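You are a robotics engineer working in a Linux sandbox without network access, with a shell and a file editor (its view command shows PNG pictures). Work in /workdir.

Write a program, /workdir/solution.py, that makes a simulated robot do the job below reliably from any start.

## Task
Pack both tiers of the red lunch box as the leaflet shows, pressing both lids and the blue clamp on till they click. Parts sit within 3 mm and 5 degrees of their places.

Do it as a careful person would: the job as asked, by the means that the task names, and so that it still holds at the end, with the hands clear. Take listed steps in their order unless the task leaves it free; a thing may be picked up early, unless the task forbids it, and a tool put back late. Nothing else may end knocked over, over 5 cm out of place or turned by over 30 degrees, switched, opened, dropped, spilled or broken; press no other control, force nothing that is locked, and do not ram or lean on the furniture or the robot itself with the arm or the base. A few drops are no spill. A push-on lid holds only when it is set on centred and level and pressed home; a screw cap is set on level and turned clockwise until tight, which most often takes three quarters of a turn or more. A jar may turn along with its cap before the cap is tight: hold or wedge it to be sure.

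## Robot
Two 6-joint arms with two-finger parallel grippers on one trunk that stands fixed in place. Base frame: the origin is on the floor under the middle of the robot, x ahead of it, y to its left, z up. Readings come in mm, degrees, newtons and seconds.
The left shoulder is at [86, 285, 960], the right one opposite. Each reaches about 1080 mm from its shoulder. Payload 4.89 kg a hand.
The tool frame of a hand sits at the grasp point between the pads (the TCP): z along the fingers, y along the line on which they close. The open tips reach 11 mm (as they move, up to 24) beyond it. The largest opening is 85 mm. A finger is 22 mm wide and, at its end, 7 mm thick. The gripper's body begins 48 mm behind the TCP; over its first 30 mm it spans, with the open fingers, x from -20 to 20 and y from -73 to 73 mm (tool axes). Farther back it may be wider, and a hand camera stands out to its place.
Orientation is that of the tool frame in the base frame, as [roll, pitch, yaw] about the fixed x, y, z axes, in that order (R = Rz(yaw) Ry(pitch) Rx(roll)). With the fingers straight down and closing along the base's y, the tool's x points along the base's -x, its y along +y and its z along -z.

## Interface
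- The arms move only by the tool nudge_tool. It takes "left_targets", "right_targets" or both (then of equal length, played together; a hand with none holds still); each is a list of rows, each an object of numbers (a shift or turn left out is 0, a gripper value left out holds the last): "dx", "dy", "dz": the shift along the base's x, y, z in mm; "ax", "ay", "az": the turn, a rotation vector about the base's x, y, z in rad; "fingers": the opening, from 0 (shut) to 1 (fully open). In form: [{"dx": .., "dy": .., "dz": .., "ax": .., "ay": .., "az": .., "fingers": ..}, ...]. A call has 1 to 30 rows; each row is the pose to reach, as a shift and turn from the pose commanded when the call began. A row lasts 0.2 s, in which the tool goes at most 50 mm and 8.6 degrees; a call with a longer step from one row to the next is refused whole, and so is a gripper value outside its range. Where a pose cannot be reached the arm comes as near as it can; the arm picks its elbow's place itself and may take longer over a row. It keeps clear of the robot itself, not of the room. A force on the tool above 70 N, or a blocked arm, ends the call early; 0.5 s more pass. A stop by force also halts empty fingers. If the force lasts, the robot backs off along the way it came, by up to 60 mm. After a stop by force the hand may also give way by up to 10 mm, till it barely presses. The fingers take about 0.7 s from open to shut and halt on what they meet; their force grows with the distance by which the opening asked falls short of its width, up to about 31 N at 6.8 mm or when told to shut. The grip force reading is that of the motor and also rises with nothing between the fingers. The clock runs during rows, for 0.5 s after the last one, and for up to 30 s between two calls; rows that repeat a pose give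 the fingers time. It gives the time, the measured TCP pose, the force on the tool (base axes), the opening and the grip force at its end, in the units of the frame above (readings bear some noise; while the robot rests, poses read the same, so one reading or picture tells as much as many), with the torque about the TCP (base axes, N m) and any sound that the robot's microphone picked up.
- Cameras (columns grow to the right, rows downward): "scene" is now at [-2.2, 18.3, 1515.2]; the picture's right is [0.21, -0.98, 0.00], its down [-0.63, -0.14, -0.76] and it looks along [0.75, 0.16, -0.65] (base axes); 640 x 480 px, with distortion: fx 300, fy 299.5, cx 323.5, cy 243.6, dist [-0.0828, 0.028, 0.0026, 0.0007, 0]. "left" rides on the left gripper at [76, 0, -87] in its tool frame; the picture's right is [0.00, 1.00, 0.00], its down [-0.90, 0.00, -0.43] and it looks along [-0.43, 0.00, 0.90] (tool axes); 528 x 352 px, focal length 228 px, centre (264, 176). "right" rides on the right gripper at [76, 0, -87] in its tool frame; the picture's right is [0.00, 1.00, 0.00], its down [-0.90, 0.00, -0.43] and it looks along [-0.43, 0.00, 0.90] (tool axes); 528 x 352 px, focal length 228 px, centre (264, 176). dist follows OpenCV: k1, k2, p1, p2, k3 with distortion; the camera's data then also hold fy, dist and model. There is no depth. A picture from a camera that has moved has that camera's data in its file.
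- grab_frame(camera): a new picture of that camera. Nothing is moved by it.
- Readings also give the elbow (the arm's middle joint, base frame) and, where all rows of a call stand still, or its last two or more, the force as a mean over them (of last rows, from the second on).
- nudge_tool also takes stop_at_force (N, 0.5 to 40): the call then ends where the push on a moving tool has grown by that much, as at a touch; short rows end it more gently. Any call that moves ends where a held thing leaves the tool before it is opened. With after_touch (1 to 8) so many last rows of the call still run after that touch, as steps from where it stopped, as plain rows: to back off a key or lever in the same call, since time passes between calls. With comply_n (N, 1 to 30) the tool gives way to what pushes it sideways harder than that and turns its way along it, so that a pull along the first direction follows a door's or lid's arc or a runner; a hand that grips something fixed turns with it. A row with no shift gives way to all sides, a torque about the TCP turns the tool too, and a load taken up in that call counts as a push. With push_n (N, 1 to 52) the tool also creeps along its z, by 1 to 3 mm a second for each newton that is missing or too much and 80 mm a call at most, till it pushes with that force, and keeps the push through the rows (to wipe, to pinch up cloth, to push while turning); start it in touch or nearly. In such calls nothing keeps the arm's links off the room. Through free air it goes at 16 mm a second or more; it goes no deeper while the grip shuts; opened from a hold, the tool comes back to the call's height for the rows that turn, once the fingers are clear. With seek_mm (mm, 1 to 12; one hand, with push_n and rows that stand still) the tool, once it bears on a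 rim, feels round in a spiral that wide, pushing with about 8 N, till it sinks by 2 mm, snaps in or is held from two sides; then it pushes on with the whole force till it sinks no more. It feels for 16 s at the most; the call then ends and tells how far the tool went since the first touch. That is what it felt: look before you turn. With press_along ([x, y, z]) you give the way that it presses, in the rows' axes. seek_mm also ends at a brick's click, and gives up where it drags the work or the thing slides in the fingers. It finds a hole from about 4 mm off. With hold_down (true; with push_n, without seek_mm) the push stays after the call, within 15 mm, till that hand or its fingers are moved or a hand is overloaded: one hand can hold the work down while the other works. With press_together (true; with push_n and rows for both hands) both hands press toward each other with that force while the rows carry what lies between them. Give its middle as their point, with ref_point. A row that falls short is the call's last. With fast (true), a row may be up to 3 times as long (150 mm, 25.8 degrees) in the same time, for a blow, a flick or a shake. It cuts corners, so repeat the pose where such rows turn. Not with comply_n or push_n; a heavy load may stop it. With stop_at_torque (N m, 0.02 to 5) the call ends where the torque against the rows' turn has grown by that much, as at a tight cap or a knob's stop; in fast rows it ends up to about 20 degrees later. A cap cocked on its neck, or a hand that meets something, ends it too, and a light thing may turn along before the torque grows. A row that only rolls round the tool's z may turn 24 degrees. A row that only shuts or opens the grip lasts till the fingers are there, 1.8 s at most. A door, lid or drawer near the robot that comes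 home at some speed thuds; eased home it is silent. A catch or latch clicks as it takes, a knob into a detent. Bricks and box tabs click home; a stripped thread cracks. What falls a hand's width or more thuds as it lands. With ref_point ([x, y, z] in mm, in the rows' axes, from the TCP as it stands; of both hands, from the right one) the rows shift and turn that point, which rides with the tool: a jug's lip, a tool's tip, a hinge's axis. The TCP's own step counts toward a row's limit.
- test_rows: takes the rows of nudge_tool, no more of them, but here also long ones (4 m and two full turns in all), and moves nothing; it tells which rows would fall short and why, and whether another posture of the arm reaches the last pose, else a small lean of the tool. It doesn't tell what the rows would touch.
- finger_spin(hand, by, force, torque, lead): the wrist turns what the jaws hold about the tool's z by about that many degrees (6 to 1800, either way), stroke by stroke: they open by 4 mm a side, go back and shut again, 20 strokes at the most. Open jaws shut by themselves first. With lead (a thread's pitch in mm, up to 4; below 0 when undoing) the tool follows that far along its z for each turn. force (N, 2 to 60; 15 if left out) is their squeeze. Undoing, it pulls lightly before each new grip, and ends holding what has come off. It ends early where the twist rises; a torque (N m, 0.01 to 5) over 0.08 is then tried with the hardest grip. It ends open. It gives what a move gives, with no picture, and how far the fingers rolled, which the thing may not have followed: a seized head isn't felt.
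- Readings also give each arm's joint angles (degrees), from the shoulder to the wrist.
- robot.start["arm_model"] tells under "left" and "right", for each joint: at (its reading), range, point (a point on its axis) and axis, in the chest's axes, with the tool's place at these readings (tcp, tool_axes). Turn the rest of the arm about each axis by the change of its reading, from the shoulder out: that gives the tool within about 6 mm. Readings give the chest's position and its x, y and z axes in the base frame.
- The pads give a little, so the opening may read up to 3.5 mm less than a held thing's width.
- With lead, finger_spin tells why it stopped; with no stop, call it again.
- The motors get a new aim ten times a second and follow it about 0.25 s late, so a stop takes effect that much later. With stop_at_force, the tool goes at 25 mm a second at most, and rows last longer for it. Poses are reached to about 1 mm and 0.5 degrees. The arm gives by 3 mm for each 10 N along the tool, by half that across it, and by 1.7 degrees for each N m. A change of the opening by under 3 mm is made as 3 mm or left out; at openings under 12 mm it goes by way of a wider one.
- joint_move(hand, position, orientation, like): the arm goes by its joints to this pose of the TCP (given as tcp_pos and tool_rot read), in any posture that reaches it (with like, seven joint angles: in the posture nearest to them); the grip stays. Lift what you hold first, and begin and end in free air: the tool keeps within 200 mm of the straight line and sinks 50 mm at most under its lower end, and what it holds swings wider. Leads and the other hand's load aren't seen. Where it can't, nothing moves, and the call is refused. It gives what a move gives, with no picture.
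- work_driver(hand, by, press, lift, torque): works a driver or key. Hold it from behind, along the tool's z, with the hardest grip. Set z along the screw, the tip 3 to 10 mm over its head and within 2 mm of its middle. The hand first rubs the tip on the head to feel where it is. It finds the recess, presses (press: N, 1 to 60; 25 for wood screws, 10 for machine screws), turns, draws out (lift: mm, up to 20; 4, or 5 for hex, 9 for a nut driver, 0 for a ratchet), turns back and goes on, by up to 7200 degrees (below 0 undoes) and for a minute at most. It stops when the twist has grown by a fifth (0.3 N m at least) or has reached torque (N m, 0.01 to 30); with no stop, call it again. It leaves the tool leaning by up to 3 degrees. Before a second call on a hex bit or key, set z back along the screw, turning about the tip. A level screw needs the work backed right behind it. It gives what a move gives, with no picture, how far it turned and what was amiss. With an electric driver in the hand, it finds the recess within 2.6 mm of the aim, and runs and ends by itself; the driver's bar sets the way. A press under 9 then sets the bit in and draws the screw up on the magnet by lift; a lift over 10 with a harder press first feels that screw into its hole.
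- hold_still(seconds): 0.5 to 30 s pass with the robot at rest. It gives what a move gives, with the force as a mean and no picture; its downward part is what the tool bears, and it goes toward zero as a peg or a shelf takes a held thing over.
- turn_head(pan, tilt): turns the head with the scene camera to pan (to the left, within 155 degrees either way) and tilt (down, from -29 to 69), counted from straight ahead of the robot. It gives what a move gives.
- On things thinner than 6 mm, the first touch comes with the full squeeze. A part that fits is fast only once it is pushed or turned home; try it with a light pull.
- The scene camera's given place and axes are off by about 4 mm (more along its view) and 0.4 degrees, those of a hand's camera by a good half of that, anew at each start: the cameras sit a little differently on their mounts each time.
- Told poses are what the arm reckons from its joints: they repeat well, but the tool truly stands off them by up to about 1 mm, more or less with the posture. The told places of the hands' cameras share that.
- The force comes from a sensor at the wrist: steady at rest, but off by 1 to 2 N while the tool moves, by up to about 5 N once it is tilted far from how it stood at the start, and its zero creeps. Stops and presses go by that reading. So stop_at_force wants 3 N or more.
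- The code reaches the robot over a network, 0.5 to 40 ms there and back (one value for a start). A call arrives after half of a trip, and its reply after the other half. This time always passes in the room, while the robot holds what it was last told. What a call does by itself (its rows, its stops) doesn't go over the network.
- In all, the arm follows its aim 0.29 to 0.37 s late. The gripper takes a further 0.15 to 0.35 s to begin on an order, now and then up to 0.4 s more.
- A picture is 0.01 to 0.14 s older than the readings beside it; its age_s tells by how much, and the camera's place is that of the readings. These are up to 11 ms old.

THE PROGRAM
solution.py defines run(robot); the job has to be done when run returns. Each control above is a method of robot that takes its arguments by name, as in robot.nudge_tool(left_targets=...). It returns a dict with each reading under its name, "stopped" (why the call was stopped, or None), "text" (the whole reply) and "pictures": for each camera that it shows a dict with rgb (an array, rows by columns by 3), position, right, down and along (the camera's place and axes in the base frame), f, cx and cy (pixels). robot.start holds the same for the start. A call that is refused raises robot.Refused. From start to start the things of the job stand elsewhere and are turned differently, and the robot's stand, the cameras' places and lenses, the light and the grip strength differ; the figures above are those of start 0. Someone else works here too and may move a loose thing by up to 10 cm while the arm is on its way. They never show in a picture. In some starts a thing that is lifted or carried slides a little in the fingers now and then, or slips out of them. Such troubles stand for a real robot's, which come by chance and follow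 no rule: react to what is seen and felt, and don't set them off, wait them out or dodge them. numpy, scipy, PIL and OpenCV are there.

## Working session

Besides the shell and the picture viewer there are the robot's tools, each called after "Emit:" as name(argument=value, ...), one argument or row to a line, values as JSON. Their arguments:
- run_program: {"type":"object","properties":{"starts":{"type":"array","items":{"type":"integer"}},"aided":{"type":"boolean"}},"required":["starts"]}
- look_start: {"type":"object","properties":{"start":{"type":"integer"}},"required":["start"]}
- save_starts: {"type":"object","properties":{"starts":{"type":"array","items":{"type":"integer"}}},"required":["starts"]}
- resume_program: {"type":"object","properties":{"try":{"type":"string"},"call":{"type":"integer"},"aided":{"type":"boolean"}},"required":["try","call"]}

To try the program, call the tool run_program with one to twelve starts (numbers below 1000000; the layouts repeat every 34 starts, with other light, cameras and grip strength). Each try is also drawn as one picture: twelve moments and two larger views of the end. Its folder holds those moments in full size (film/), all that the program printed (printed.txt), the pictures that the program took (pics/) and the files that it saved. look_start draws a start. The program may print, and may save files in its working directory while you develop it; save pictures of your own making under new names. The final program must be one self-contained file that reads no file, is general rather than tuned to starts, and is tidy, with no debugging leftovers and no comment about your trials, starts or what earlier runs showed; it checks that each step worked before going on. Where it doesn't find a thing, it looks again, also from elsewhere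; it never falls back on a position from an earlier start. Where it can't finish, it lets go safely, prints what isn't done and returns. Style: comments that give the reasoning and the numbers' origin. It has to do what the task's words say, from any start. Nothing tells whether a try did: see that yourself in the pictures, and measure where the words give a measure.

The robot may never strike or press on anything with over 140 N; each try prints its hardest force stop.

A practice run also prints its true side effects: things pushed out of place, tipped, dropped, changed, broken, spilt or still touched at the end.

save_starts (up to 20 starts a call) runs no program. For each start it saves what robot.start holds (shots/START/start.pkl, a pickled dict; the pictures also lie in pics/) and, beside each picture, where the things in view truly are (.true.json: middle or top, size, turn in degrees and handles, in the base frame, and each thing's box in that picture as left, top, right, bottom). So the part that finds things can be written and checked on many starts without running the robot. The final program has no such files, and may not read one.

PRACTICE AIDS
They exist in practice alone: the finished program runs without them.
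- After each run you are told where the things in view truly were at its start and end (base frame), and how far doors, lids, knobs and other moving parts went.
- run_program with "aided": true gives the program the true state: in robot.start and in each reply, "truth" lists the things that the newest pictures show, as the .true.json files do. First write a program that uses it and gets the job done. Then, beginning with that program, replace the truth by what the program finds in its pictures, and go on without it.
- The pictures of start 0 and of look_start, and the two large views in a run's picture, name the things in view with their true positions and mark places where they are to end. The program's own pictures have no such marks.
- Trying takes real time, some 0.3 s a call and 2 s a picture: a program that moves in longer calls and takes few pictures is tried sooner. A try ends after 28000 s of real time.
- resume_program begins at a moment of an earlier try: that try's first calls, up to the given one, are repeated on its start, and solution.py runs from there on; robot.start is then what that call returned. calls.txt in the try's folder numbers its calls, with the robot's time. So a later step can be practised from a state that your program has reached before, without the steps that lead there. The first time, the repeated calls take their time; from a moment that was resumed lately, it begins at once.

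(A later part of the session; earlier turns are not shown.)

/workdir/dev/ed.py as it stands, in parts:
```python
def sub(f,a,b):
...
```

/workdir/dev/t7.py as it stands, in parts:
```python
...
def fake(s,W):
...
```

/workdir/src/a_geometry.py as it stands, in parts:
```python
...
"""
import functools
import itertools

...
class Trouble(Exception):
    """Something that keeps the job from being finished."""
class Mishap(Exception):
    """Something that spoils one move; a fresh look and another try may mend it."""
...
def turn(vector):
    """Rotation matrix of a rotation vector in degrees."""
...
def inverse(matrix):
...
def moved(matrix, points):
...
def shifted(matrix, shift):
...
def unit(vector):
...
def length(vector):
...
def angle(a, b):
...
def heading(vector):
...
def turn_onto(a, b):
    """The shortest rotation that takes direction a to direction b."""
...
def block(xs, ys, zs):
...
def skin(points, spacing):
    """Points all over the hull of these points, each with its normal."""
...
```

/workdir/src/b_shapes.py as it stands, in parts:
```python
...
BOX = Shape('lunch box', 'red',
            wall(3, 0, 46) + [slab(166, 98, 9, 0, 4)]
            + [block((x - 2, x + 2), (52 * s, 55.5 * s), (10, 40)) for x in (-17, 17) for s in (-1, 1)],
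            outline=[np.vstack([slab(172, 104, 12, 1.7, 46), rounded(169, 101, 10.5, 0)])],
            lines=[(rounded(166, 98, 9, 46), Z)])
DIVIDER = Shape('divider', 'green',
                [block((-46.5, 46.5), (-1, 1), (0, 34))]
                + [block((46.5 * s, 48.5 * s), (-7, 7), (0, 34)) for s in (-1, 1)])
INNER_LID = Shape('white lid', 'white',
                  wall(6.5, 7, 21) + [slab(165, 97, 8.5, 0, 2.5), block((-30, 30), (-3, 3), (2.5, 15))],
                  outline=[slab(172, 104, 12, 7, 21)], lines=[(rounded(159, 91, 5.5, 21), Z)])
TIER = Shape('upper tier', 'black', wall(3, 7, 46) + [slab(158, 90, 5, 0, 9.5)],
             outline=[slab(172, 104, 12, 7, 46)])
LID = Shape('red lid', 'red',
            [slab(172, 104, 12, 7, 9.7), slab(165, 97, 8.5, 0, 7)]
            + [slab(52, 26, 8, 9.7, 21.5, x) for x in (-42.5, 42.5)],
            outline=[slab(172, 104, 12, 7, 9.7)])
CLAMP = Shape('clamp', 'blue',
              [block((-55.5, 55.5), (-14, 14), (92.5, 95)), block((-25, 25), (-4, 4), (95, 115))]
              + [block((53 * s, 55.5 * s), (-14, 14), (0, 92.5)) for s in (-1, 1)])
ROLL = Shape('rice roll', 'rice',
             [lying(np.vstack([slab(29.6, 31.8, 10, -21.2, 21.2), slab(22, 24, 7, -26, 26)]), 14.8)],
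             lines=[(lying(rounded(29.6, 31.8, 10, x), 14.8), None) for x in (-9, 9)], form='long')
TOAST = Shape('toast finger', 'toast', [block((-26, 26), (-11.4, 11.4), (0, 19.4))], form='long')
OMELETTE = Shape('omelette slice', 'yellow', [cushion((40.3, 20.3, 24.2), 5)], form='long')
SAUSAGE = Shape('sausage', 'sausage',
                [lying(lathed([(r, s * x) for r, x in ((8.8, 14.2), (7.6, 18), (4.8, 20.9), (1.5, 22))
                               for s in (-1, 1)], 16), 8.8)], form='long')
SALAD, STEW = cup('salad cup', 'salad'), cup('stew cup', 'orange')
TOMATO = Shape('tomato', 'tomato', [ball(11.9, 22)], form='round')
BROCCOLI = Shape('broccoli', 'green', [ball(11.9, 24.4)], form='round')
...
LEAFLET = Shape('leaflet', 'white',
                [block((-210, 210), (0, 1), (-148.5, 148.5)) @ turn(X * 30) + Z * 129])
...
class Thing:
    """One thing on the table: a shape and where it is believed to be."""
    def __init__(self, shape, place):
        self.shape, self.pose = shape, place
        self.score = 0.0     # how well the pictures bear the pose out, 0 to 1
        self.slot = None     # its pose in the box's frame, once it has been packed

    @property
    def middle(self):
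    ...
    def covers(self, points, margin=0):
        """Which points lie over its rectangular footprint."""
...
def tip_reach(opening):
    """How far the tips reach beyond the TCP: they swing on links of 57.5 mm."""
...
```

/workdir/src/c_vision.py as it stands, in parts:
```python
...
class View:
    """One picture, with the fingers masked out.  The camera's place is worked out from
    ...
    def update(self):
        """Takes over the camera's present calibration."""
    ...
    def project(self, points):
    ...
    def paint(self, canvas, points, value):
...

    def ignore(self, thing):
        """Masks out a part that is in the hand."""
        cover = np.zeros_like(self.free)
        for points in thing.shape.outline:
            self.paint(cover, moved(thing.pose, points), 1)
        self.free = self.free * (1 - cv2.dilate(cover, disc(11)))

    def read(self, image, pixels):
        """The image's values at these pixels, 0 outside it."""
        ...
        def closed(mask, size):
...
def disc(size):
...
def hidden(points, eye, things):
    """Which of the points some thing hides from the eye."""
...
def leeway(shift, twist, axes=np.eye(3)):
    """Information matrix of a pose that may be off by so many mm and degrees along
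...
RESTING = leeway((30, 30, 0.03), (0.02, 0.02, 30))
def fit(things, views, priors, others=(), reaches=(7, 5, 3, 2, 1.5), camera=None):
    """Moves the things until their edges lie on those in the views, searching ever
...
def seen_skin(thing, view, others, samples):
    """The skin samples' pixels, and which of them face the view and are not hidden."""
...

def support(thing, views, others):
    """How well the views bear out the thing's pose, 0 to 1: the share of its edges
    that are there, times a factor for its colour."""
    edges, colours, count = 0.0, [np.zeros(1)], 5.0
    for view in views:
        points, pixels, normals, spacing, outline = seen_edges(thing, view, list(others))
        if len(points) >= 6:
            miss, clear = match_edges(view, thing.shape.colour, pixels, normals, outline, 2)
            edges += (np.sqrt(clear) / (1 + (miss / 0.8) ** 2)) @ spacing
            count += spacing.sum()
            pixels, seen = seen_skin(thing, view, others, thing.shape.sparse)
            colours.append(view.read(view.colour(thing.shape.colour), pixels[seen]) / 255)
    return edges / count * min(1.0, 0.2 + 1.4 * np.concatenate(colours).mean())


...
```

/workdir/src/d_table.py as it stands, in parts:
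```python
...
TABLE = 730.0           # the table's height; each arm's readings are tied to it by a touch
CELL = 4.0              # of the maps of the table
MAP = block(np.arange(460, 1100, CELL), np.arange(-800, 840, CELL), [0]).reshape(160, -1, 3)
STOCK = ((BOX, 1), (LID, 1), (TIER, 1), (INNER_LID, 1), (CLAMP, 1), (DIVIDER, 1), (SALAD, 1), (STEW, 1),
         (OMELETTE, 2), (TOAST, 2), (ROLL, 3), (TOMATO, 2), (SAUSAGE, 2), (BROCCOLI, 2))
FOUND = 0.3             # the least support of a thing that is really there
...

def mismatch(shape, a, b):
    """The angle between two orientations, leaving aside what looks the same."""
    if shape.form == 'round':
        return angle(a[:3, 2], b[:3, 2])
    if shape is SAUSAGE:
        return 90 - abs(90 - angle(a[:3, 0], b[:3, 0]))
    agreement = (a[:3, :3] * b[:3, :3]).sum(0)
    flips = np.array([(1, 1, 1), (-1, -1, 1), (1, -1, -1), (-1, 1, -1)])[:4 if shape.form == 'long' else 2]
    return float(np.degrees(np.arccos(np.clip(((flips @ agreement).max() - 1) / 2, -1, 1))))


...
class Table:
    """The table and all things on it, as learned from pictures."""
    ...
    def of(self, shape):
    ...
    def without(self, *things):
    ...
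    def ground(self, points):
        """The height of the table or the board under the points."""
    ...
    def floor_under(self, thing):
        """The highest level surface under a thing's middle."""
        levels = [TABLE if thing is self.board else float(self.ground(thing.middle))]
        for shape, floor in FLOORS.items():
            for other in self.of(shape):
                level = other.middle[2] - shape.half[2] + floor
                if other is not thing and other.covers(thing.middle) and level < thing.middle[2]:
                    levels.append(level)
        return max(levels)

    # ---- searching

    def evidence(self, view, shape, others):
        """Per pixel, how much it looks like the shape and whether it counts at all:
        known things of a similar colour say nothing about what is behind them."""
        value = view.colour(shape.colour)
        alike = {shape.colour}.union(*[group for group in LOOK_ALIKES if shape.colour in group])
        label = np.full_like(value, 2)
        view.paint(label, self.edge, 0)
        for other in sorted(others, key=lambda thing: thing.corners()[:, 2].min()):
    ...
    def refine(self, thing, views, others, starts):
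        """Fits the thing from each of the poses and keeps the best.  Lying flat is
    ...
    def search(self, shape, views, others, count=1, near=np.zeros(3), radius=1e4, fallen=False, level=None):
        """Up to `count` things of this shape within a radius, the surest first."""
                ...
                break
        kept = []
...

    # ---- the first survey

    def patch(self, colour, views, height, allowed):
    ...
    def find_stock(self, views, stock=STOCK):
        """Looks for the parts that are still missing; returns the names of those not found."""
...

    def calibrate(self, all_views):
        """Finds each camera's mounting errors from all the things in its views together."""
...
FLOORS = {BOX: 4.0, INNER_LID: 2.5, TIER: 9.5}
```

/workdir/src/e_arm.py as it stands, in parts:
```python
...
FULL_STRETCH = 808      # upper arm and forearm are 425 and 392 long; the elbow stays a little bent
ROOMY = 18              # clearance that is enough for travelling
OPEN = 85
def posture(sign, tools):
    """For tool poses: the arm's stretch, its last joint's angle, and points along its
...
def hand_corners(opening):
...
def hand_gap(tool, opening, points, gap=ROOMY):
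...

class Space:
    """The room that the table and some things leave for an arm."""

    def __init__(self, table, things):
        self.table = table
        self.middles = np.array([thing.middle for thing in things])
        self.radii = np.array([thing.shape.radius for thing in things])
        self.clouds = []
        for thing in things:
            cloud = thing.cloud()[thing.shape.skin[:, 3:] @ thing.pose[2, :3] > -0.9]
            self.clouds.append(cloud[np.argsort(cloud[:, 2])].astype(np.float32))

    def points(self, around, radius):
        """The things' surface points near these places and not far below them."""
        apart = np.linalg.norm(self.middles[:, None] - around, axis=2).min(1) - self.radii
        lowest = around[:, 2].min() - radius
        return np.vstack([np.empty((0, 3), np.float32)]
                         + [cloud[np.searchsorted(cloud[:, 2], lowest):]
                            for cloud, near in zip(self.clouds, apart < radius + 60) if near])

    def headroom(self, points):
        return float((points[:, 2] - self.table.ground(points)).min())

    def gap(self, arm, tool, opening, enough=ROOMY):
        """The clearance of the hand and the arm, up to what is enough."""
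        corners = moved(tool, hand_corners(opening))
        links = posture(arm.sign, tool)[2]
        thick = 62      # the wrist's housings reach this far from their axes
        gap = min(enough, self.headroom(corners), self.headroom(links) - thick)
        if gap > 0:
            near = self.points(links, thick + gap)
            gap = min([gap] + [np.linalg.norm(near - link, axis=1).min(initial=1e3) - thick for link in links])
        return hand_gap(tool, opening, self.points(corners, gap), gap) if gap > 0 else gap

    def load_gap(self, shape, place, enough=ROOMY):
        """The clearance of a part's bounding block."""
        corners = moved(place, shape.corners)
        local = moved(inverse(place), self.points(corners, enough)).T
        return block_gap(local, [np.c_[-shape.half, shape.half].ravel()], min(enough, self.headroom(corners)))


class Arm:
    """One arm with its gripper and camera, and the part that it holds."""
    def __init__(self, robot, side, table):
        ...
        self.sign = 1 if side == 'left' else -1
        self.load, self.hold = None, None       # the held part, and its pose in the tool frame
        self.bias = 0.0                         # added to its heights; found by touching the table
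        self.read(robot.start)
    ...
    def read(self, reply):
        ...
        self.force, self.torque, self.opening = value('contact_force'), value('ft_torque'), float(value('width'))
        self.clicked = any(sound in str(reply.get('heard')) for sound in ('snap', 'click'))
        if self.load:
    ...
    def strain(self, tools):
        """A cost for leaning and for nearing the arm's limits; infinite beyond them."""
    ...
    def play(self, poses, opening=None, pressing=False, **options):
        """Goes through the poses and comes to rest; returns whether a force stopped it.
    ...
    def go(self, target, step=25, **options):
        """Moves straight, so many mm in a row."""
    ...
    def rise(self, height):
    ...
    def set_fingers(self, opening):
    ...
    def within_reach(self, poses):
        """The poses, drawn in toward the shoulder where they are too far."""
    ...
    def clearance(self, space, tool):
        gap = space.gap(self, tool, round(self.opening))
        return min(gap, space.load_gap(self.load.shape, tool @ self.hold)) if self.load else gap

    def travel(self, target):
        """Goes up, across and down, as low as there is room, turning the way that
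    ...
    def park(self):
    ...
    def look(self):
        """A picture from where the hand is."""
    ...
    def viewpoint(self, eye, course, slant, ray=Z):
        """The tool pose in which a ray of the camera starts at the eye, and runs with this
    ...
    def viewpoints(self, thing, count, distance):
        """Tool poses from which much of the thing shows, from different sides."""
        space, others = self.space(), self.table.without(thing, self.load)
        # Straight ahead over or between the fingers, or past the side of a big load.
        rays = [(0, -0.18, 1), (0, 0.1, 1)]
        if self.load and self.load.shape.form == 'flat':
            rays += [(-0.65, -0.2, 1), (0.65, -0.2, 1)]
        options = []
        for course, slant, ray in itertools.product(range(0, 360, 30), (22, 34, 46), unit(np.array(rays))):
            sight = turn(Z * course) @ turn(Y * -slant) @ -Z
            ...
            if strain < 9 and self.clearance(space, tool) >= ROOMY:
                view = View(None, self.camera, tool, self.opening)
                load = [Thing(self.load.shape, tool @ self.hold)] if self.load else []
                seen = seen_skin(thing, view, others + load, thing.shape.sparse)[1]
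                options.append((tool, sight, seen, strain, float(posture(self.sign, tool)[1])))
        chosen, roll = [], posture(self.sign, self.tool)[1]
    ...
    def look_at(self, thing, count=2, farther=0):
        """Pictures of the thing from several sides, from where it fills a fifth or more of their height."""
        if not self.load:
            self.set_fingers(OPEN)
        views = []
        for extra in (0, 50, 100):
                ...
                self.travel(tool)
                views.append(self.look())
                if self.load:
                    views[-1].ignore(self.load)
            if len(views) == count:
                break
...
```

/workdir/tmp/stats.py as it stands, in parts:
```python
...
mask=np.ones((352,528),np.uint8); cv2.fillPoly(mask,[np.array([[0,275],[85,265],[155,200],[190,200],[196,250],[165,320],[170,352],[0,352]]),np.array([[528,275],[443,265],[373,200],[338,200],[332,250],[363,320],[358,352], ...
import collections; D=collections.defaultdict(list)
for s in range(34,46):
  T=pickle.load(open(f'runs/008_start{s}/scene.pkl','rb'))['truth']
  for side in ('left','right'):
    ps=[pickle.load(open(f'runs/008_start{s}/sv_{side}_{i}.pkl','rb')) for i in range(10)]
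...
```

View /workdir/tmp/b.png

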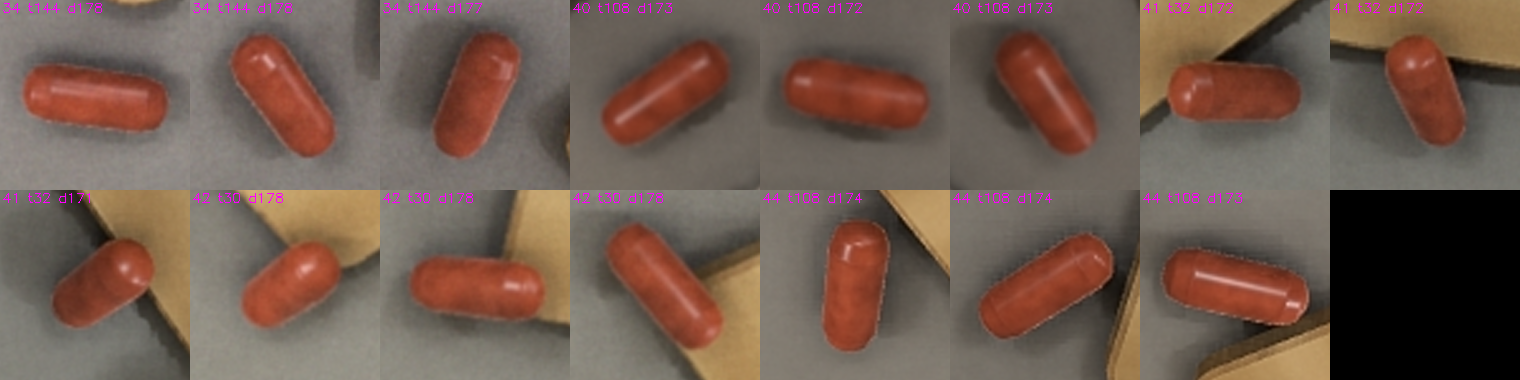

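View /workdir/tmp/c.png

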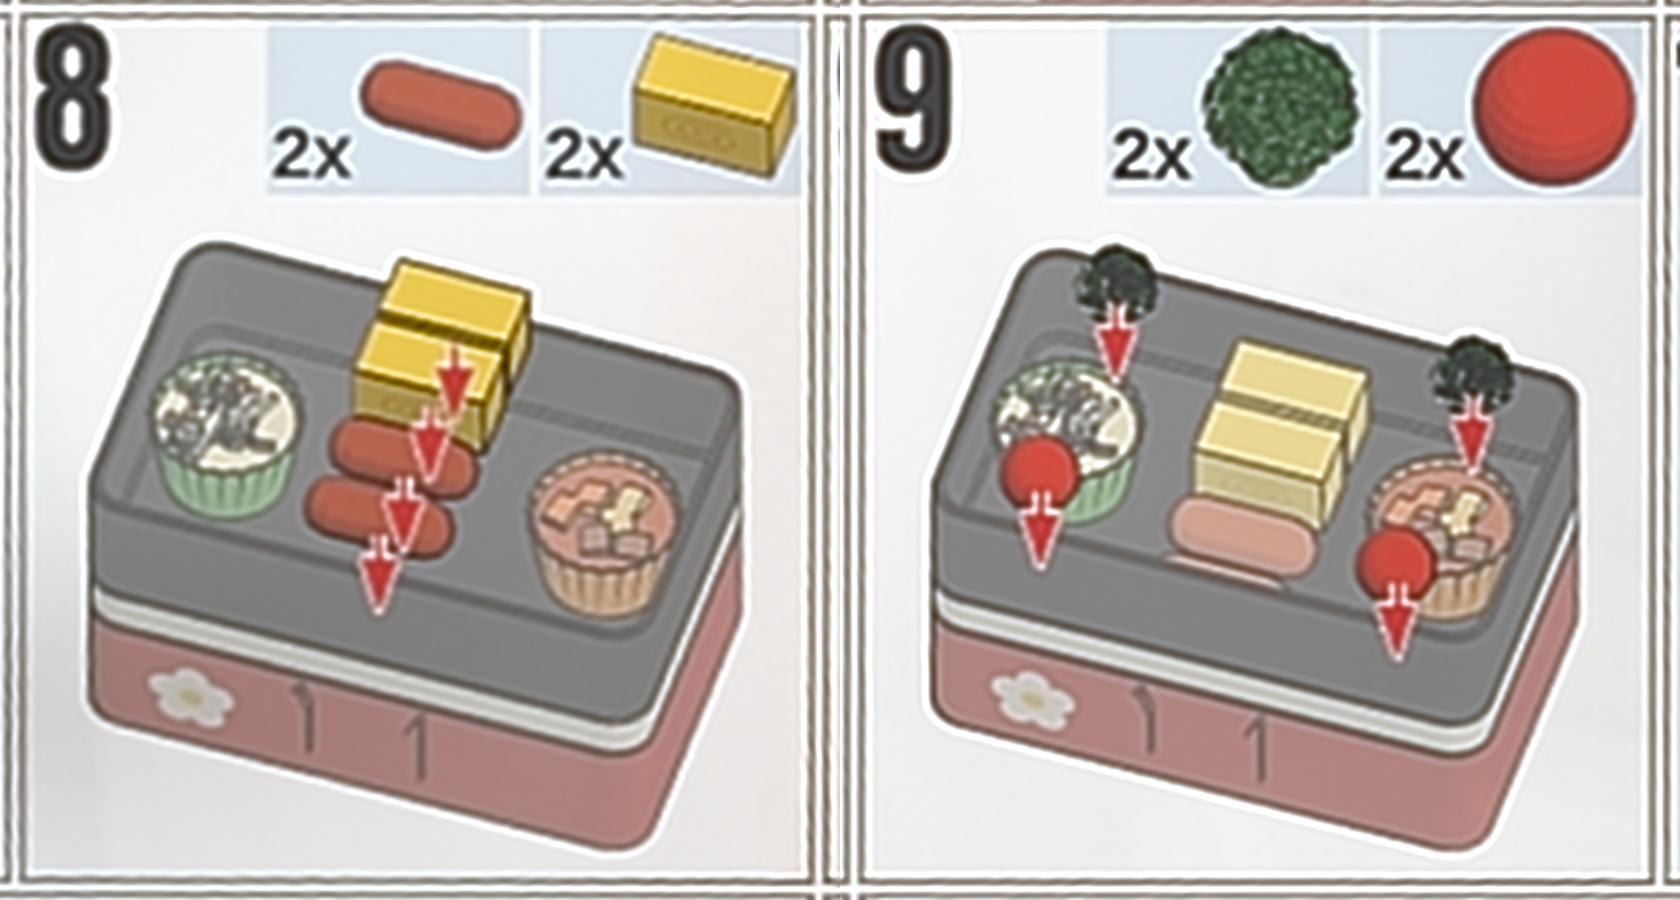

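```bash
cd /workdir && cat > src/f_plan.py <<'E'


# ------------------------------------------------------------------ planning

Grip = collections.namedtuple('Grip', 'tool width ask cost')
Move = collections.namedtuple('Move', 'cost arm grip start goal')
SNUG = 3        # how much wider than a part the fingers have to open at least


def pinch(spot, axis, width, ask, depths, lean, cost=0.0, offsets=(0,)):
    """Grips that close along an axis on a spot of a part and come from up to `lean` off
    its top.  The tips go a depth past the spot, and the pads sit an offset beside it."""
    grips = []
    for sign, a, depth, offset in itertools.product((1, -1), range(-lean, min(lean + 1, 180), 10), depths, offsets):
        fingers = turn(axis * a) @ -(Y if axis is Z else Z)
        thumb = np.cross(sign * axis, fingers)
        place = spot + fingers * (depth - tip_reach(ask or width)) + thumb * offset
        grips.append(Grip(pose(place, np.c_[thumb, sign * axis, fingers]), width, ask,
                          cost + (depths[0] - depth) / 5 + abs(offset) / 6))
    return grips


def food_pinches(shape, give, depths, cost=0.0):
    """Long food is held by its ends, where the box leaves room for the fingers, or else
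    by its sides."""
    return [grip for axis, half, extra in zip((X, Y, Z), shape.half, (0, 4, 4))
            for grip in pinch(0 * Z, axis, 2 * half, 2 * half - give, depths, 180, cost + extra,
                              (0, -5, 5) if axis is X else (0,))]


def wall_pinches():
    return [grip for side in (-1, 1)
            for spot, axis, cost in (((0, 50.5, 13), Y, 0), ((40, 50.5, 13), Y, 2), ((-40, 50.5, 13), Y, 2),
                                     ((84.5, 0, 13), X, 4))
            for grip in pinch(side * np.array(spot) * (1, 1, side), axis, 3, 0, (10,), 30, cost)]


@functools.cache
def grips_for(shape):
    """Rigid parts get the full squeeze.  Food would be crushed by that, so the fingers
    only close by as much as makes it push back with about 2.5 N."""
    grips = {
        BOX: wall_pinches,
        TIER: wall_pinches,
        DIVIDER: lambda: pinch(9 * Z, Y, 2, 0, (10,), 40, 0, (0, -20, 20)),
        INNER_LID: lambda: pinch(-0.5 * Z, Y, 6, 0, (5, 2, -1), 30),
        LID: lambda: [grip for x in (-42.5, 42.5) for grip in pinch((x, 0, 5.5), Y, 26, 0, (4.5, 2, -1), 30)],
        CLAMP: lambda: pinch(47.5 * Z, Y, 8, 0, (7.5, 5, 2), 30),
        ROLL: lambda: food_pinches(ROLL, 7, (10, 6, 3)),
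        TOAST: lambda: food_pinches(TOAST, 2, (6.5, 3.5, 1)),
        OMELETTE: lambda: food_pinches(OMELETTE, 6.5, (8, 5, 2)),
        SAUSAGE: lambda: food_pinches(SAUSAGE, 2, (6, 3.5)),
        SALAD: lambda: pinch(11 * Z, Y, 45, 42, (14, 8), 70),
        STEW: lambda: pinch(11 * Z, Y, 45, 42, (14, 8), 70),
        TOMATO: lambda: pinch(0 * Z, Y, 23.8, 21, (7.5, 4), 40, 0, (0, -4, 4)),
        BROCCOLI: lambda: pinch(1 * Z, Y, 23.8, 21, (8, 4), 180, 0, (0, -4, 4)),
    }[shape]()
    own = shape.skin[:, :3].astype(np.float32)
    return [grip for grip in grips
            if all(hand_gap(grip.tool, grip.width + play, own, 2) > 1.4 for play in (5, 16))]


def twins(shape, place):
    """The poses in which the part lies just the same."""
    return [place @ pose(axes=turn(Z * a)) for a in range(0, 360, 15 if shape.form == 'round' else 180)]


def starts_for(thing):
    """The poses, each with a cost, in which the thing may be taken."""
    if thing.shape.form == 'round':
        return [(place, 0) for place in twins(thing.shape, thing.pose)]
    if thing.shape in (DIVIDER, CLAMP):
        # Far out the hand has to lean; these light parts tip to suit the pads as they close.
        top = pose(Z * (thing.shape.half[2] - 9))
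        return [(thing.pose @ top @ pose(axes=turn(X * a)) @ inverse(top), abs(a)) for a in (0, -10, 10, -20, 20)]
    return [(thing.pose, 0)]


class End:
    """One end of a move by one arm: what it costs to hold a part in any of these poses."""

    def __init__(self, arm, space, shape, options, grips):
        self.arm, self.space, self.grips = arm, space, grips
        self.places, costs = map(np.array, zip(*options))
        self.tools = self.places[:, None] @ np.array([grip.tool for grip in grips])
        bottoms = (self.places[:, 2, :3] @ shape.corners.T).min(1) + self.places[:, 2, 3]
        raised = self.tools.copy()
        raised[..., 2, 3] += space.lift(bottoms)[:, None]
        # The tips swing down as they close; they stay 1.8 mm over what the part rests on.
        tips = np.array([hand_corners(round(grip.ask or grip.width))[:16] for grip in grips])
        lowest = np.einsum('pgk,gck->pgc', self.tools[..., 2, :3], tips).min(-1) + self.tools[..., 2, 3]
        self.least = np.where(lowest > bottoms[:, None] + 1.8,
                              costs[:, None] + np.maximum(arm.strain(self.tools), arm.strain(raised)), np.inf)

    def best(self, index, limit):
        """The lowest cost with one of the grips, if it is under the limit, and the pose for it."""
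        result = (np.inf, None)
        for k in np.argsort(self.least[:, index]):
            if self.least[k, index] >= min(limit, result[0]):
                break
            gap = self.space.shaft(self.arm, self.tools[k, index], self.grips[index].width + SNUG)
            cost = self.least[k, index] + (9 * np.exp(-gap / 2.5) - 0.07 if gap > 0 else np.inf)
            if cost < result[0]:
                result = (cost, self.places[k])
        return result


def best_move(arms, thing, goals, here, there):
    """The best way to take a thing to one of the goals, or None.  `here` and `there`
    are the spaces at the two ends."""
    grips, best = grips_for(thing.shape), Move(60, None, None, None, None)
    for arm in arms:
        take = End(arm, here, thing.shape, starts_for(thing), grips)
        put = End(arm, there, thing.shape, goals, grips)
        own, put_least = np.array([grip.cost for grip in grips]), put.least.min(0)
        bounds = own + take.least.min(0) + put_least
        for index in np.argsort(bounds):
            if bounds[index] >= best.cost - 0.1:
                break
            taking, start = take.best(index, best.cost - own[index] - put_least[index])
            putting, goal = put.best(index, best.cost - own[index] - taking)
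            if own[index] + taking + putting < best.cost:
                best = Move(own[index] + taking + putting, arm, grips[index], start, goal)
    return best if best.arm else None


def hand_down(points):
    """Tool poses with the fingers straight down at these points."""
    tools = np.tile(pose(axes=turn(Y * 180)), points.shape[:-1] + (1, 1))
    tools[..., :3, 3] = points
    return tools


def spare_reach(arm, points):
    """By how much the arm could stretch farther, with its fingers straight down there."""
    return FULL_STRETCH - posture(arm.sign, hand_down(points))[0]


def free_spots(table, thing, arms, takers, keep_clear=()):
    """For each arm a few roomy spots near the thing that one of the takers reaches too."""
    room = table.room(table.without(thing, table.board) + list(keep_clear))
    points = MAP + Z * (TABLE + 60)
    merit = np.minimum(room, thing.shape.radius + 45) - np.linalg.norm(MAP[..., :2] - thing.middle[:2], axis=2) / 40
    merit += np.minimum(np.max([spare_reach(arm, points) for arm in takers], axis=0) - 40, 0)
    merit[room < length(thing.shape.half[:2]) + 5] = -np.inf
    spots = []
    for arm in arms:
        left = merit + np.minimum(spare_reach(arm, points) - 40, 0)
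        for _ in range(2):
            spot = MAP[np.unravel_index(np.argmax(left), left.shape)]
            if left.max() > -30 and all(length(spot - other) > 20 for other in spots):
                spots.append(spot)
            left[np.linalg.norm(MAP - spot, axis=2) < 60] = -np.inf
    return spots


def resting_goals(table, shape, spots):
    """Poses in which the part may be set down on the spots: upright if possible, else
    on a side.  From there its top must not face away from the robot, as the hand
    will have to come from that side."""
    goals = []
    rolls = {'long': {0: 0, 90: 15, -90: 15, 180: 30}, 'round': {0: 0}, 'flat': {0: 0}}[shape.form]
    if shape is BROCCOLI:
        rolls = {0: 0, 60: 15, 90: 20}
    for spot, yaw, roll in itertools.product(spots, range(0, 360, 30), rolls):
        axes = turn(Z * yaw) @ turn(X * roll)
        height = table.ground(spot) - (shape.corners @ axes[2]).min()
        goals.append((pose(spot + Z * height, axes), rolls[roll] + 12 * max(axes[0, 2], 0)))
    return goals
E
cat > src/g_job.py <<'E'


# ------------------------------------------------------------------- the job

class Place:
    """Where the leaflet wants one part: on which base, where along and across the box
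    and turned how, and how high its bottom then is over the table."""

    def __init__(self, shape, base, x, y, yaw, level):
        self.shape, self.base, self.level = shape, base, TABLE + level
        self.local = pose((x, y, 0), turn(Z * yaw))
        self.thing, self.done, self.tries = None, False, 0

    def pose(self, base):
        place = base.pose @ self.local
        return pose(np.r_[place[:2, 3], self.level + self.shape.half[2]], place[:3, :3])


def leaflet():
    """The leaflet's steps in their order.  x runs along the box toward the end with the
    ribs; the places were measured on the leaflet's drawings, with the box as the scale."""
    return [Place(shape, base, x, y, yaw, level) for shape, base, level, yaw, spots in (
        (DIVIDER, BOX, 4, 90, [(26, 0)]),
        (ROLL, BOX, 4, 90, [(-65, 0), (-29.8, 0), (5.4, 0)]),
        (TOAST, BOX, 4, 90, [(41.7, 0), (68.6, 0)]),
        (INNER_LID, BOX, 39, 0, [(0, 0)]),
        (TIER, INNER_LID, 53, 0, [(0, 0)]),
        (SALAD, TIER, 62.5, 0, [(-58.2, 0)]),
        (STEW, TIER, 62.5, 0, [(58.2, 0)]),
        (OMELETTE, TIER, 62.5, 0, [(0, 35.4), (0, 12.4)]),
        (SAUSAGE, TIER, 62.5, 0, [(0, -11.8), (0, -35.2)]),
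        (BROCCOLI, TIER, 62.5, 0, [(-55.2, 36), (55.2, 36)]),
        (TOMATO, TIER, 62.5, 0, [(-55.2, -36), (55.2, -36)]),
        (LID, TIER, 92, 0, [(0, 0)]),
        (CLAMP, LID, 9.2, 90, [(0, 0)])) for x, y in spots]


CLICKING = (INNER_LID, LID, CLAMP)
# The left camera's places (x, y), headings and slants that show its half of the table
# from three sides; the right one's are mirrored.
SURVEY = ((780, 440, 90, 25), (780, 230, 90, 25), (740, 30, 80, 25), (700, 120, 10, 30), (540, 110, 0, 30),
          (560, 450, 0, 30), (720, 430, 0, 30), (780, 560, -90, 25), (780, 300, -90, 25), (720, 80, -70, 30))


class Job:
    def __init__(self, robot):
        self.table = Table()
        self.arms = [Arm(robot, side, self.table) for side in ('left', 'right')]
        self.active = self.arms[0]
        self.places = leaflet()
        self.surveys = 0

    def use(self, arm):
        """Only one arm at a time is over the table."""
        for other in self.arms:
            if other is not arm:
                other.park()
        self.active = arm
        return arm

    def base_of(self, place):
        return self.table.of(place.base)[0]

    # ---- looking

    def survey(self):
        """Pictures of the whole table, each time from somewhat different places."""
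        shift = np.array(((0, 0, 0), (30, 60, -25), (-20, -60, -25))[self.surveys % 3])
        self.surveys += 1
        views = []
        for arm in self.arms:
            self.use(arm).set_fingers(OPEN)
            for x, y, course, slant in SURVEY:
                eye = (np.array([x, y, 1050]) + shift) * (1, arm.sign, 1)
                arm.travel(arm.within_reach([arm.viewpoint(eye, arm.sign * course, slant)])[0])
                views.append(arm.look())
        return views

    def take_stock(self):
        for arm in self.arms:
            arm.park()
        views = self.survey()
        for arm in self.arms:
            greys = np.vstack([view.greys()[1] for view in views if view.camera is arm.camera])
            arm.camera.balance = np.median(greys / greys.mean(1, keepdims=True), 0).astype(np.float32)
        if self.table.take_stock(views):
            views += self.survey()
            self.table.find_stock(views)
        if not self.table.of(BOX):
            raise Trouble('the lunch box is not to be seen')
        self.table.face_box(views)
        for arm in self.arms[::-1]:
            self.touch_table(arm)
            for view in views:
                if view.camera is arm.camera:
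                    view.tool = shifted(view.tool, Z * arm.bias)
                    view.update()
        self.table.calibrate(views)

    def touch_table(self, arm):
        """Ties the arm's heights to the table, by a touch on a free spot near the box."""
        room = self.table.room(self.table.without(self.table.board))
        merit = np.minimum(room, 60) - np.linalg.norm(MAP[..., :2] - self.table.of(BOX)[0].middle[:2], axis=2) / 20
        merit += np.minimum(spare_reach(arm, MAP + Z * (TABLE + 60)) - 20, 0)
        spot = MAP[np.unravel_index(np.argmax(merit), merit.shape)]
        level, space = float(self.table.ground(spot)), arm.space()
        tools = [pose(spot + Z * (level + tip_reach(16)), turn(Z * yaw) @ turn(Y * 180)) for yaw in range(-90, 91, 30)]
        tool = max(tools, key=lambda tool: space.shaft(arm, tool, 16, ROOMY) - arm.strain(tool))
        self.use(arm).set_fingers(16)
        arm.travel(shifted(tool, Z * 20))
        if not arm.go(shifted(tool, Z * -10), 2, stop_at_force=4):
            raise Trouble('the table is lower than it looks')
        arm.go(shifted(arm.aim, Z * -2.5), pressing=True)
        bias = level + tip_reach(arm.opening) - arm.tool[2, 3]
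        arm.rise(25)
        if abs(bias) < 3:       # the arm's reckoning is better than that, so something lay in the way
            arm.bias = bias
            arm.tool = arm.aim = shifted(arm.tool, Z * bias)

    def looker(self, thing):
        """The arm that reaches the thing best, with a preference for the one at work."""
        return self.use(max(self.arms, key=lambda arm: min(spare_reach(arm, thing.middle), 60) + 25 * (arm is self.active)))

    def inspect(self, thing):
        """Measures a thing from close by.  If it isn't where it was, looks ever farther afield."""
        for attempt in range(4):
            arm = self.looker(thing)
            views = arm.look_at(thing, 3 if thing.shape in (ROLL, TOAST, BROCCOLI) else 2)
            self.table.notice(views, thing)
            if self.table.locate(thing, views, 15) and support(thing, views[-1:], self.table.without(thing)) > 0.2:
                return views
            print(f'The {thing.shape.name} is not where it was; looking for it.')
            if not (attempt < 2 and self.table.locate(thing, arm.look_at(thing, 3, 130), 160)):
                views = self.survey()
                self.table.notice(views, thing)
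                self.table.locate(thing, views, 1e4)
        raise Trouble(f'the {thing.shape.name} is not to be found')

    # ---- handling

    def take(self, thing, move):
        arm, grip = self.use(move.arm), move.grip
        space = self.table.space(thing, thing.pose)
        tool = move.start @ grip.tool
        arm.set_fingers(space.widest(arm, tool, grip.width))
        arm.travel(arm.within_reach([tool @ pose(Z * -35)])[0])

        # A last look: someone may have moved it, and this arm's own camera knows best.
        views, before, others = [arm.look()], thing.pose, self.table.without(thing)
        fit([thing], views, [leeway((2, 2, 0.5), (0.5, 0.5, 2))], others, (5, 3, 2, 1.5))
        if support(thing, views, others) < 0.2:
            thing.pose = before
            raise Mishap(f'the {thing.shape.name} has gone from under the hand')
        tool = thing.pose @ inverse(before) @ tool
        arm.go(tool @ pose(Z * -25))
        if arm.go(tool, 4, stop_at_force=6):
            arm.go(tool @ pose(Z * -35))
            raise Mishap(f'the fingers met something beside the {thing.shape.name}')
        arm.set_fingers(grip.ask)
        if not grip.ask and abs(arm.opening - grip.width) > 1.6:
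            self.let_go(arm, grip.width + 10, 35)
            raise Mishap(f'the fingers missed the {thing.shape.name}')
        arm.load, arm.hold, arm.grip = thing, inverse(grip.tool), grip
        thing.packed = False
        arm.rise(float(space.lift(thing.corners()[:, 2].min())))

    def let_go(self, arm, opening, lift):
        arm.load = None
        arm.set_fingers(opening)
        arm.rise(lift)

    def measure_load(self, arm):
        """Finds how the part really sits in the hand, and returns a view of the rest."""
        thing, view = arm.load, arm.look()
        around, others = view.ignoring(thing), self.table.without(thing)
        # Flat pads square up a flat part, but anything may swivel between them.
        twist = (0.3, 6, 1) if thing.shape.form == 'flat' else (0.1, 0.1, 0.1) if thing.shape is TOMATO else (2, 4, 3)
        results, before = [], thing.pose
        for sag in (0, 5, 10):
            thing.pose = shifted(before, Z * -sag)
            fit([thing], [view], [leeway((3, 0.7, 1), twist, arm.tool[:3, :3])], others, (10, 6, 4, 3, 2, 1.5))
            results.append((support(thing, [view], others) - sag / 100, thing.pose))
        thing.score, thing.pose = max(results, key=lambda result: result[0])
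        if thing.score < 0.2:
            thing.pose = before
            raise Mishap(f'the {thing.shape.name} does not sit in the hand as it should')
        arm.hold = inverse(arm.tool) @ thing.pose
        return around

    @staticmethod
    def tool_for(arm, goal):
        """The tool pose that puts the load at the goal; round food may face any way."""
        if arm.load.shape.form == 'round':
            planned = goal @ arm.grip.tool
            held = planned @ arm.hold
            goal = pose(goal[:3, 3], turn_onto(held[:3, 2], goal[:3, 2]) @ held[:3, :3])
        return goal @ inverse(arm.hold)

    def put(self, arm, goal, place=None):
        """Sets the load down at the goal, which is its place or a free spot."""
        thing = arm.load
        lift = Z * self.table.space(thing, goal).lift(moved(goal, thing.shape.corners)[:, 2].min())
        views = []
        if place and thing.shape in (INNER_LID, TIER, LID):
            # It will hide its base, so that is measured from both sides first.  The hand keeps
            # its attitude, which makes the camera's errors the same for both.
            for side in (-1, 1):
                tool = shifted(self.tool_for(arm, goal), lift + 15 * Z + side * 125 * goal[:3, 1])
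                arm.travel(arm.within_reach([tool])[0])
                views.append(arm.look().ignoring(thing))
        arm.travel(shifted(self.tool_for(arm, goal), lift))
        views.append(self.measure_load(arm))
        if place:
            base = self.base_of(place)
            relative = inverse(base.pose) @ goal
            if not self.table.follow(base, views):
                raise Mishap(f'the {base.shape.name} is not where it was')
            goal = base.pose @ relative
        else:
            self.table.notice(views, thing)
        tool, space = self.tool_for(arm, goal), self.table.space(thing, goal)
        if place and space.shaft(arm, tool, arm.grip.width + SNUG) < -1.5:
            raise Mishap(f'the {thing.shape.name} has shifted too far in the hand')
        arm.go(arm.within_reach([shifted(tool, lift)])[0])
        if place and thing.shape.form == 'flat':
            self.seat(arm, tool, place)
        else:
            arm.go(shifted(tool, Z * -0.3), 3, stop_at_force=4)
            if arm.tool[2, 3] - tool[2, 3] > 4:
                arm.rise(lift[2])
                raise Mishap(f'the {thing.shape.name} met something on its way down')
        self.let_go(arm, space.widest(arm, arm.tool, arm.grip.width), lift[2])
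        thing.packed = place is not None
        if place and thing.shape in (*CLICKING, TIER):
            thing.pose = place.pose(self.base_of(place))

    def seat(self, arm, tool, place):
        """Lowers a rigid part into its place, with about half a millimetre of play."""
        clicks = arm.clicks
        for step in range(14):
            arm.go(shifted(tool, Z * -1), 1.5, stop_at_force=4)
            above = arm.tool[2, 3] - tool[2, 3]
            if above < 3:
                break
            change = self.feel(arm, above, step)
            arm.go(shifted(arm.tool, Z * 3))
            tool = change @ tool
            arm.go(pose(np.r_[tool[:2, 3], arm.tool[2, 3]], tool[:3, :3]))
        else:
            arm.rise(30)
            raise Mishap(f'the {place.shape.name} does not go in')
        if place.shape in CLICKING:
            while arm.clicks == clicks and arm.force[2] < 38 and arm.aim[2, 3] > tool[2, 3] - 18:
                arm.go(shifted(arm.aim, Z * -2), pressing=True)
            if arm.clicks == clicks:
                arm.rise(30)
                raise Mishap(f'the {place.shape.name} does not click')
            arm.go(shifted(arm.aim, Z * (arm.tool[2, 3] - arm.aim[2, 3])))

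    @staticmethod
    def feel(arm, above, step):
        """Presses lightly on whatever is in the way.  The torque tells where the part bears;
        returns the small motion that takes that spot off its obstacle."""
        force, torque, thing = arm.force, arm.torque, arm.load
        arm.go(shifted(arm.aim, Z * -2.5), pressing=True)
        force, torque = arm.force - force, (arm.torque - torque) * 1000
        if force[2] < 1:
            return np.eye(4)
        lever = np.cross(Z, torque + (thing.corners()[:, 2].min() - arm.tool[2, 3]) * -np.cross(Z, force)) / force[2]
        x, y, _ = moved(inverse(thing.pose), arm.tool[:3, 3] + lever)
        if thing.shape is DIVIDER:      # on the box's rim, else on its ribs
            away = -np.sign(x) * X if above > 38 else (-1) ** step * (1 + step // 2) * Y
        elif thing.shape is CLAMP:      # on the lid, else on the box's lugs
            away = np.sign(x) * X if above > 40 else -np.sign(y) * Y
        else:
            near = np.abs([x, y]) / thing.shape.half[:2]
            away = -np.sign([x, y, 0]) * np.r_[near > 0.8 * near.max(), 0]
        return pose(0.6 * thing.pose[:3, :3] @ away * (1, 1, 0))

    # ---- deciding

    def takers(self, place):
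        """The arms that reach the place."""
        point = place.pose(self.base_of(place))[:3, 3] + Z * 70
        return [arm for arm in self.arms if spare_reach(arm, point) > 0] or self.arms

    def plan(self, thing, place, keep_clear=(), ignored=()):
        """The move to the thing's place if there is one, else to a free spot on the way."""
        here = self.table.space(thing, thing.pose, ignored)
        if place:
            goal = place.pose(self.base_of(place))
            move = best_move(self.arms, thing, [(twin, 0) for twin in twins(thing.shape, goal)],
                             here, self.table.space(thing, goal, ignored))
            if move and (move.cost < 25 or thing.tilt < 10):
                return move, place
        spots = free_spots(self.table, thing, self.arms, self.takers(place) if place else self.arms, keep_clear)
        goals = resting_goals(self.table, thing.shape, spots)
        return goals and best_move(self.arms, thing, goals, here, Space(self.table, self.table.without(thing))), None

    def advance(self, thing, place, keep_clear=()):
        """Makes one move that brings the thing nearer to its place, or out of the way."""
        move, target = self.plan(thing, place, keep_clear)
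        if not move:
            raise Mishap(f'the {thing.shape.name} cannot be gripped')
        self.take(thing, move)
        self.put(move.arm, move.goal, target)

    def recover(self):
        """Empties the hand after a mishap."""
        arm = self.active
        if arm.load:
            thing = arm.load
            spots = free_spots(self.table, thing, [arm], [arm])
            end = End(arm, arm.space(), thing.shape, resting_goals(self.table, thing.shape, spots), [arm.grip])
            goal = end.best(0, 1e3)[1]
            tool = self.tool_for(arm, goal)
            arm.travel(shifted(tool, Z * 30))
            arm.go(tool, 3, stop_at_force=4)
            self.let_go(arm, arm.grip.width + 16, 35)

    def misplaced(self, place, allowed):
        thing, goal = place.thing, place.pose(self.base_of(place))
        offset = thing.middle - goal[:3, 3]
        turned = {TOMATO: 0, SAUSAGE: mismatch(SAUSAGE, thing.pose, goal), BROCCOLI: thing.tilt / 8}.get(
            thing.shape, max(mismatch(thing.shape, thing.pose, goal), thing.tilt))
        return length(offset[:2]) > allowed or abs(offset[2]) > 2.5 or turned > 1.7 * allowed

    def choose(self, place):
        """Of the loose parts of its kind, the one that lies best."""
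        for _ in range(3):
            loose = [thing for thing in self.table.of(place.shape) if all(thing is not other.thing for other in self.places)]
            if loose:
                return min(loose, key=lambda thing: thing.tilt + length(thing.middle - self.base_of(place).middle) / 20)
            self.table.find_stock(self.survey())
        raise Trouble(f'no {place.shape.name} is to be found')

    def work_on(self, place):
        """Looks at the place's part, and makes the next move if it isn't in place."""
        thing = place.thing = place.thing or self.choose(place)
        views = self.inspect(thing)
        if thing.packed and not self.misplaced(place, min(1.7 + 0.3 * place.tries, 2.7)):
            place.done = True
            self.recheck(place, views)
            return
        place.tries += 1
        self.advance(thing, place)
        place.done = thing.packed and thing.shape in (*CLICKING, TIER)

    def recheck(self, place, views):
        """The fingers may have nudged what was packed before."""
        for other in self.places:
            if other.done and other.base is place.base and other is not place:
                others = self.table.without(other.thing)
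                if in_view(other.thing, views, others):
                    fit([other.thing], views, [leeway((3, 3, 0.3), (1, 1, 4))], others, (5, 3, 2, 1.5))
                    other.done = not self.misplaced(other, 2.7)

    def pack(self):
        self.take_stock()
        while open_places := [place for place in self.places if not place.done]:
            place = open_places[0]
            if place.tries >= 10:
                raise Trouble(f'the {place.shape.name} does not get into its place')
            try:
                self.work_on(place)
            except Mishap as mishap:
                print(f'Trying again: {mishap}.')
                self.recover()


def run(robot):
    job = Job(robot)
    try:
        job.pack()
        print('The lunch box is packed and closed.')
    except Trouble as trouble:
        print(f'Stopping: {trouble}. Not done:', ', '.join(place.shape.name for place in job.places if not place.done))
    for arm in job.arms:
        arm.park()
E
cd dev && python - <<'E'
from ed import sub
sub('a_geometry.py',"import functools\n","import collections\nimport copy\nimport functools\n")
sub('b_shapes.py',"        self.slot = None     # its pose in the box's frame, once it has been packed\n","        self.packed = shape is BOX      # whether it goes along with the box\n")
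sub('c_vision.py','''    def ignore(self, thing):
        """Masks out a part that is in the hand."""
        cover = np.zeros_like(self.free)
        for points in thing.shape.outline:
            self.paint(cover, moved(thing.pose, points), 1)
        self.free = self.free * (1 - cv2.dilate(cover, disc(11)))
''','''    def ignoring(self, thing):
        """A copy in which a part in the hand is masked out too."""
        cover, other = np.zeros_like(self.free), copy.copy(self)
        for points in thing.shape.outline:
            self.paint(cover, moved(thing.pose, points), 1)
        other.free = self.free * (1 - cv2.dilate(cover, disc(15)))
        self.level = other.level        # a white part must not pass for the table
        return other
''')
sub('c_vision.py','''def support(thing, views, others):''','''def in_view(thing, views, others):
    """Whether enough of the thing should show in one of the views to judge it by."""
    facing = [max((unit(view.eye - thing.middle) @ thing.pose[:3, :3] @ thing.shape.sparse[:, 3:].T > 0.3).sum(), 1)
              for view in views]
    return any(length(view.eye - thing.middle) < 400
               and seen_skin(thing, view, others, thing.shape.sparse)[1].sum() > 0.5 * count
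               for view, count in zip(views, facing))


def support(thing, views, others):''')
sub('d_table.py','''    # ---- searching
''','''    def room(self, things):
        """A map of the distance to these things, the board's edge and the table's."""
        taken = ((self.inside == 0) | (self.board.covers(MAP, 2) & ~self.board.covers(MAP, -2))).astype(np.uint8)
        for thing in things:
            cells = ((thing.corners() - MAP[0, 0])[:, 1::-1] / CELL).round().astype(np.int32)
            cv2.fillConvexPoly(taken, cv2.convexHull(cells), 1)
        return ndimage.distance_transform_edt(1 - taken) * CELL

    def space(self, thing, place, ignored=()):
        """The space around a thing when it is in this pose."""
        others = self.without(thing, *ignored)
        there = Thing(thing.shape, place)
        rim = max([other.corners()[:, 2].max() for other in others
                   if other.shape.form == 'flat' and other.shape is not LEAFLET and other.covers(there.middle)] + [TABLE])
        return Space(self, others, there.corners()[:, 2].min(), rim)

    # ---- searching
''')
sub('d_table.py','''    # ---- the first survey
''','''    # ---- keeping track

    def shift(self, thing, place):
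        """Notes a thing's new pose.  What is packed goes along with the box's parts."""
        motion = place @ inverse(thing.pose)
        for other in self.things:
            if other is thing or (other.packed and thing.packed and thing.shape in (*FLOORS, LID)):
                other.pose = motion @ other.pose

    def follow(self, base, views):
        """Measures a part of the box again; returns whether it is still about where it was."""
        again, others = Thing(base.shape, base.pose), self.without(base)
        fit([again], views, [RESTING], others, (9, 6, 4, 3, 2, 1.5))
        base.score = support(again, views, others)
        if base.score > FOUND:
            self.shift(base, again.pose)
        return base.score > FOUND

    def locate(self, thing, views, radius):
        """Finds a thing again within a radius of where it was; returns whether it did."""
        others, again = self.without(thing), Thing(thing.shape, thing.pose)
        self.refine(again, views, others, [thing.pose])
        again.score += 0.02
        found = self.search(thing.shape, views, others, 1, thing.middle, radius, again.score < 0.45,
                            self.floor_under(thing) if thing.packed else None)
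        best = max([again] + found, key=lambda other: other.score)
        if best.score > FOUND:
            thing.score = best.score
            self.shift(thing, max(twins(thing.shape, best.pose), key=lambda twin: twin[:3, 0] @ thing.pose[:3, 0]))
        return best.score > FOUND

    def notice(self, views, subject):
        """Checks that the other things in view are still where they were."""
        if subject.packed and subject.shape is not BOX:
            self.follow(max((thing for thing in self.without(subject) if thing.packed and thing.shape in FLOORS),
                            key=lambda thing: thing.middle[2]), views)
        for thing in self.without(subject)[2:]:
            others = self.without(thing)
            if not thing.packed and in_view(thing, views, others) and support(thing, views, others) < 0.15:
                self.locate(thing, views, 120)

    # ---- the first survey
''')
sub('d_table.py','''    def calibrate(self, all_views):''','''    def face_box(self, views):
        """Turns the box's x toward the end that has the pale ribs for the divider."""
        box = self.of(BOX)[0]

        def paleness(place):
            points = moved(place, block((17.5, 34.2), (-46.5, 46.5), np.arange(-12, 13, 2)))
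            colours = []
            for view in views:
                pixels = view.project(points)
                seen = (view.read(view.free, pixels) > 0) & ~hidden(points, view.eye, self.things)
                colours.append(view.read(view.rgb, pixels[seen]))
            red, green, _ = np.vstack(colours).T
            return np.mean(green / np.maximum(red, 20))

        box.pose = max(twins(BOX, box.pose), key=paleness)

    def calibrate(self, all_views):''')
sub('f_plan.py','''def twins(shape, place):
    """The poses in which the part lies just the same."""
    return [place @ pose(axes=turn(Z * a)) for a in range(0, 360, 15 if shape.form == 'round' else 180)]


''','')
sub('d_table.py','''def mismatch(shape, a, b):''','''def twins(shape, place):
    """The poses in which the part lies just the same."""
    return [place @ pose(axes=turn(Z * a)) for a in range(0, 360, 15 if shape.form == 'round' else 180)]


def mismatch(shape, a, b):''')
s=open('../src/e_arm.py').read()
a=s.index('class Space:'); b=s.index('    def load_gap')
s=s[:a]+'''class Space:
    """The room that the table and some things leave for an arm.  Where a part is taken
    or set down, the floor is what it rests on and the rim what it has to be lifted over."""

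    def __init__(self, table, things, floor=TABLE, rim=TABLE):
        self.table, self.rim = table, rim
        self.middles = np.array([thing.middle for thing in things]).reshape(-1, 3)
        self.radii = np.array([thing.shape.radius for thing in things])
        self.clouds = []
        for thing in things:
            cloud, up = thing.cloud(), thing.shape.skin[:, 3:] @ thing.pose[2, :3]
            cloud = cloud[(up > -0.9) & (cloud[:, 2] > floor + 1) & ((up < 0.9) | (thing is not table.board))]
            self.clouds.append(cloud[np.argsort(cloud[:, 2])].astype(np.float32))

    def lift(self, bottom):
        """How far a part with its bottom at this height goes straight up to be free."""
        return np.maximum(self.rim + 12 - bottom, 25)

    def points(self, around, radius):
        """The things' surface points near these places and not far below them."""
        apart = np.linalg.norm(self.middles[:, None] - around, axis=2).min(1) - self.radii
        lowest = around[:, 2].min() - radius
        return np.vstack([np.empty((0, 3), np.float32)]
                         + [cloud[np.searchsorted(cloud[:, 2], lowest):]
                            for cloud, near in zip(self.clouds, apart < radius + 60) if near])

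    def headroom(self, points):
        return float((points[:, 2] - self.table.ground(points)).min())

    def gap(self, arm, tool, opening, enough=ROOMY):
        """The clearance of the hand and the arm from the things, up to what is enough."""
        corners = moved(tool, hand_corners(opening))
        links = posture(arm.sign, tool)[2]
        thick = 62      # the wrist's housings reach this far from their axes
        gap = min(enough, self.headroom(links) - thick) if self.headroom(corners) > -0.5 else -9
        if gap > 0:
            near = self.points(links, thick + gap)
            gap = min([gap] + [np.linalg.norm(near - link, axis=1).min(initial=1e3) - thick for link in links])
        return hand_gap(tool, opening, self.points(corners, gap), gap) if gap > 0 else gap

    def shaft(self, arm, tool, opening, enough=12):
        """The clearance at a pose and on the way straight up from it."""
        for height in (0, 14, 30):
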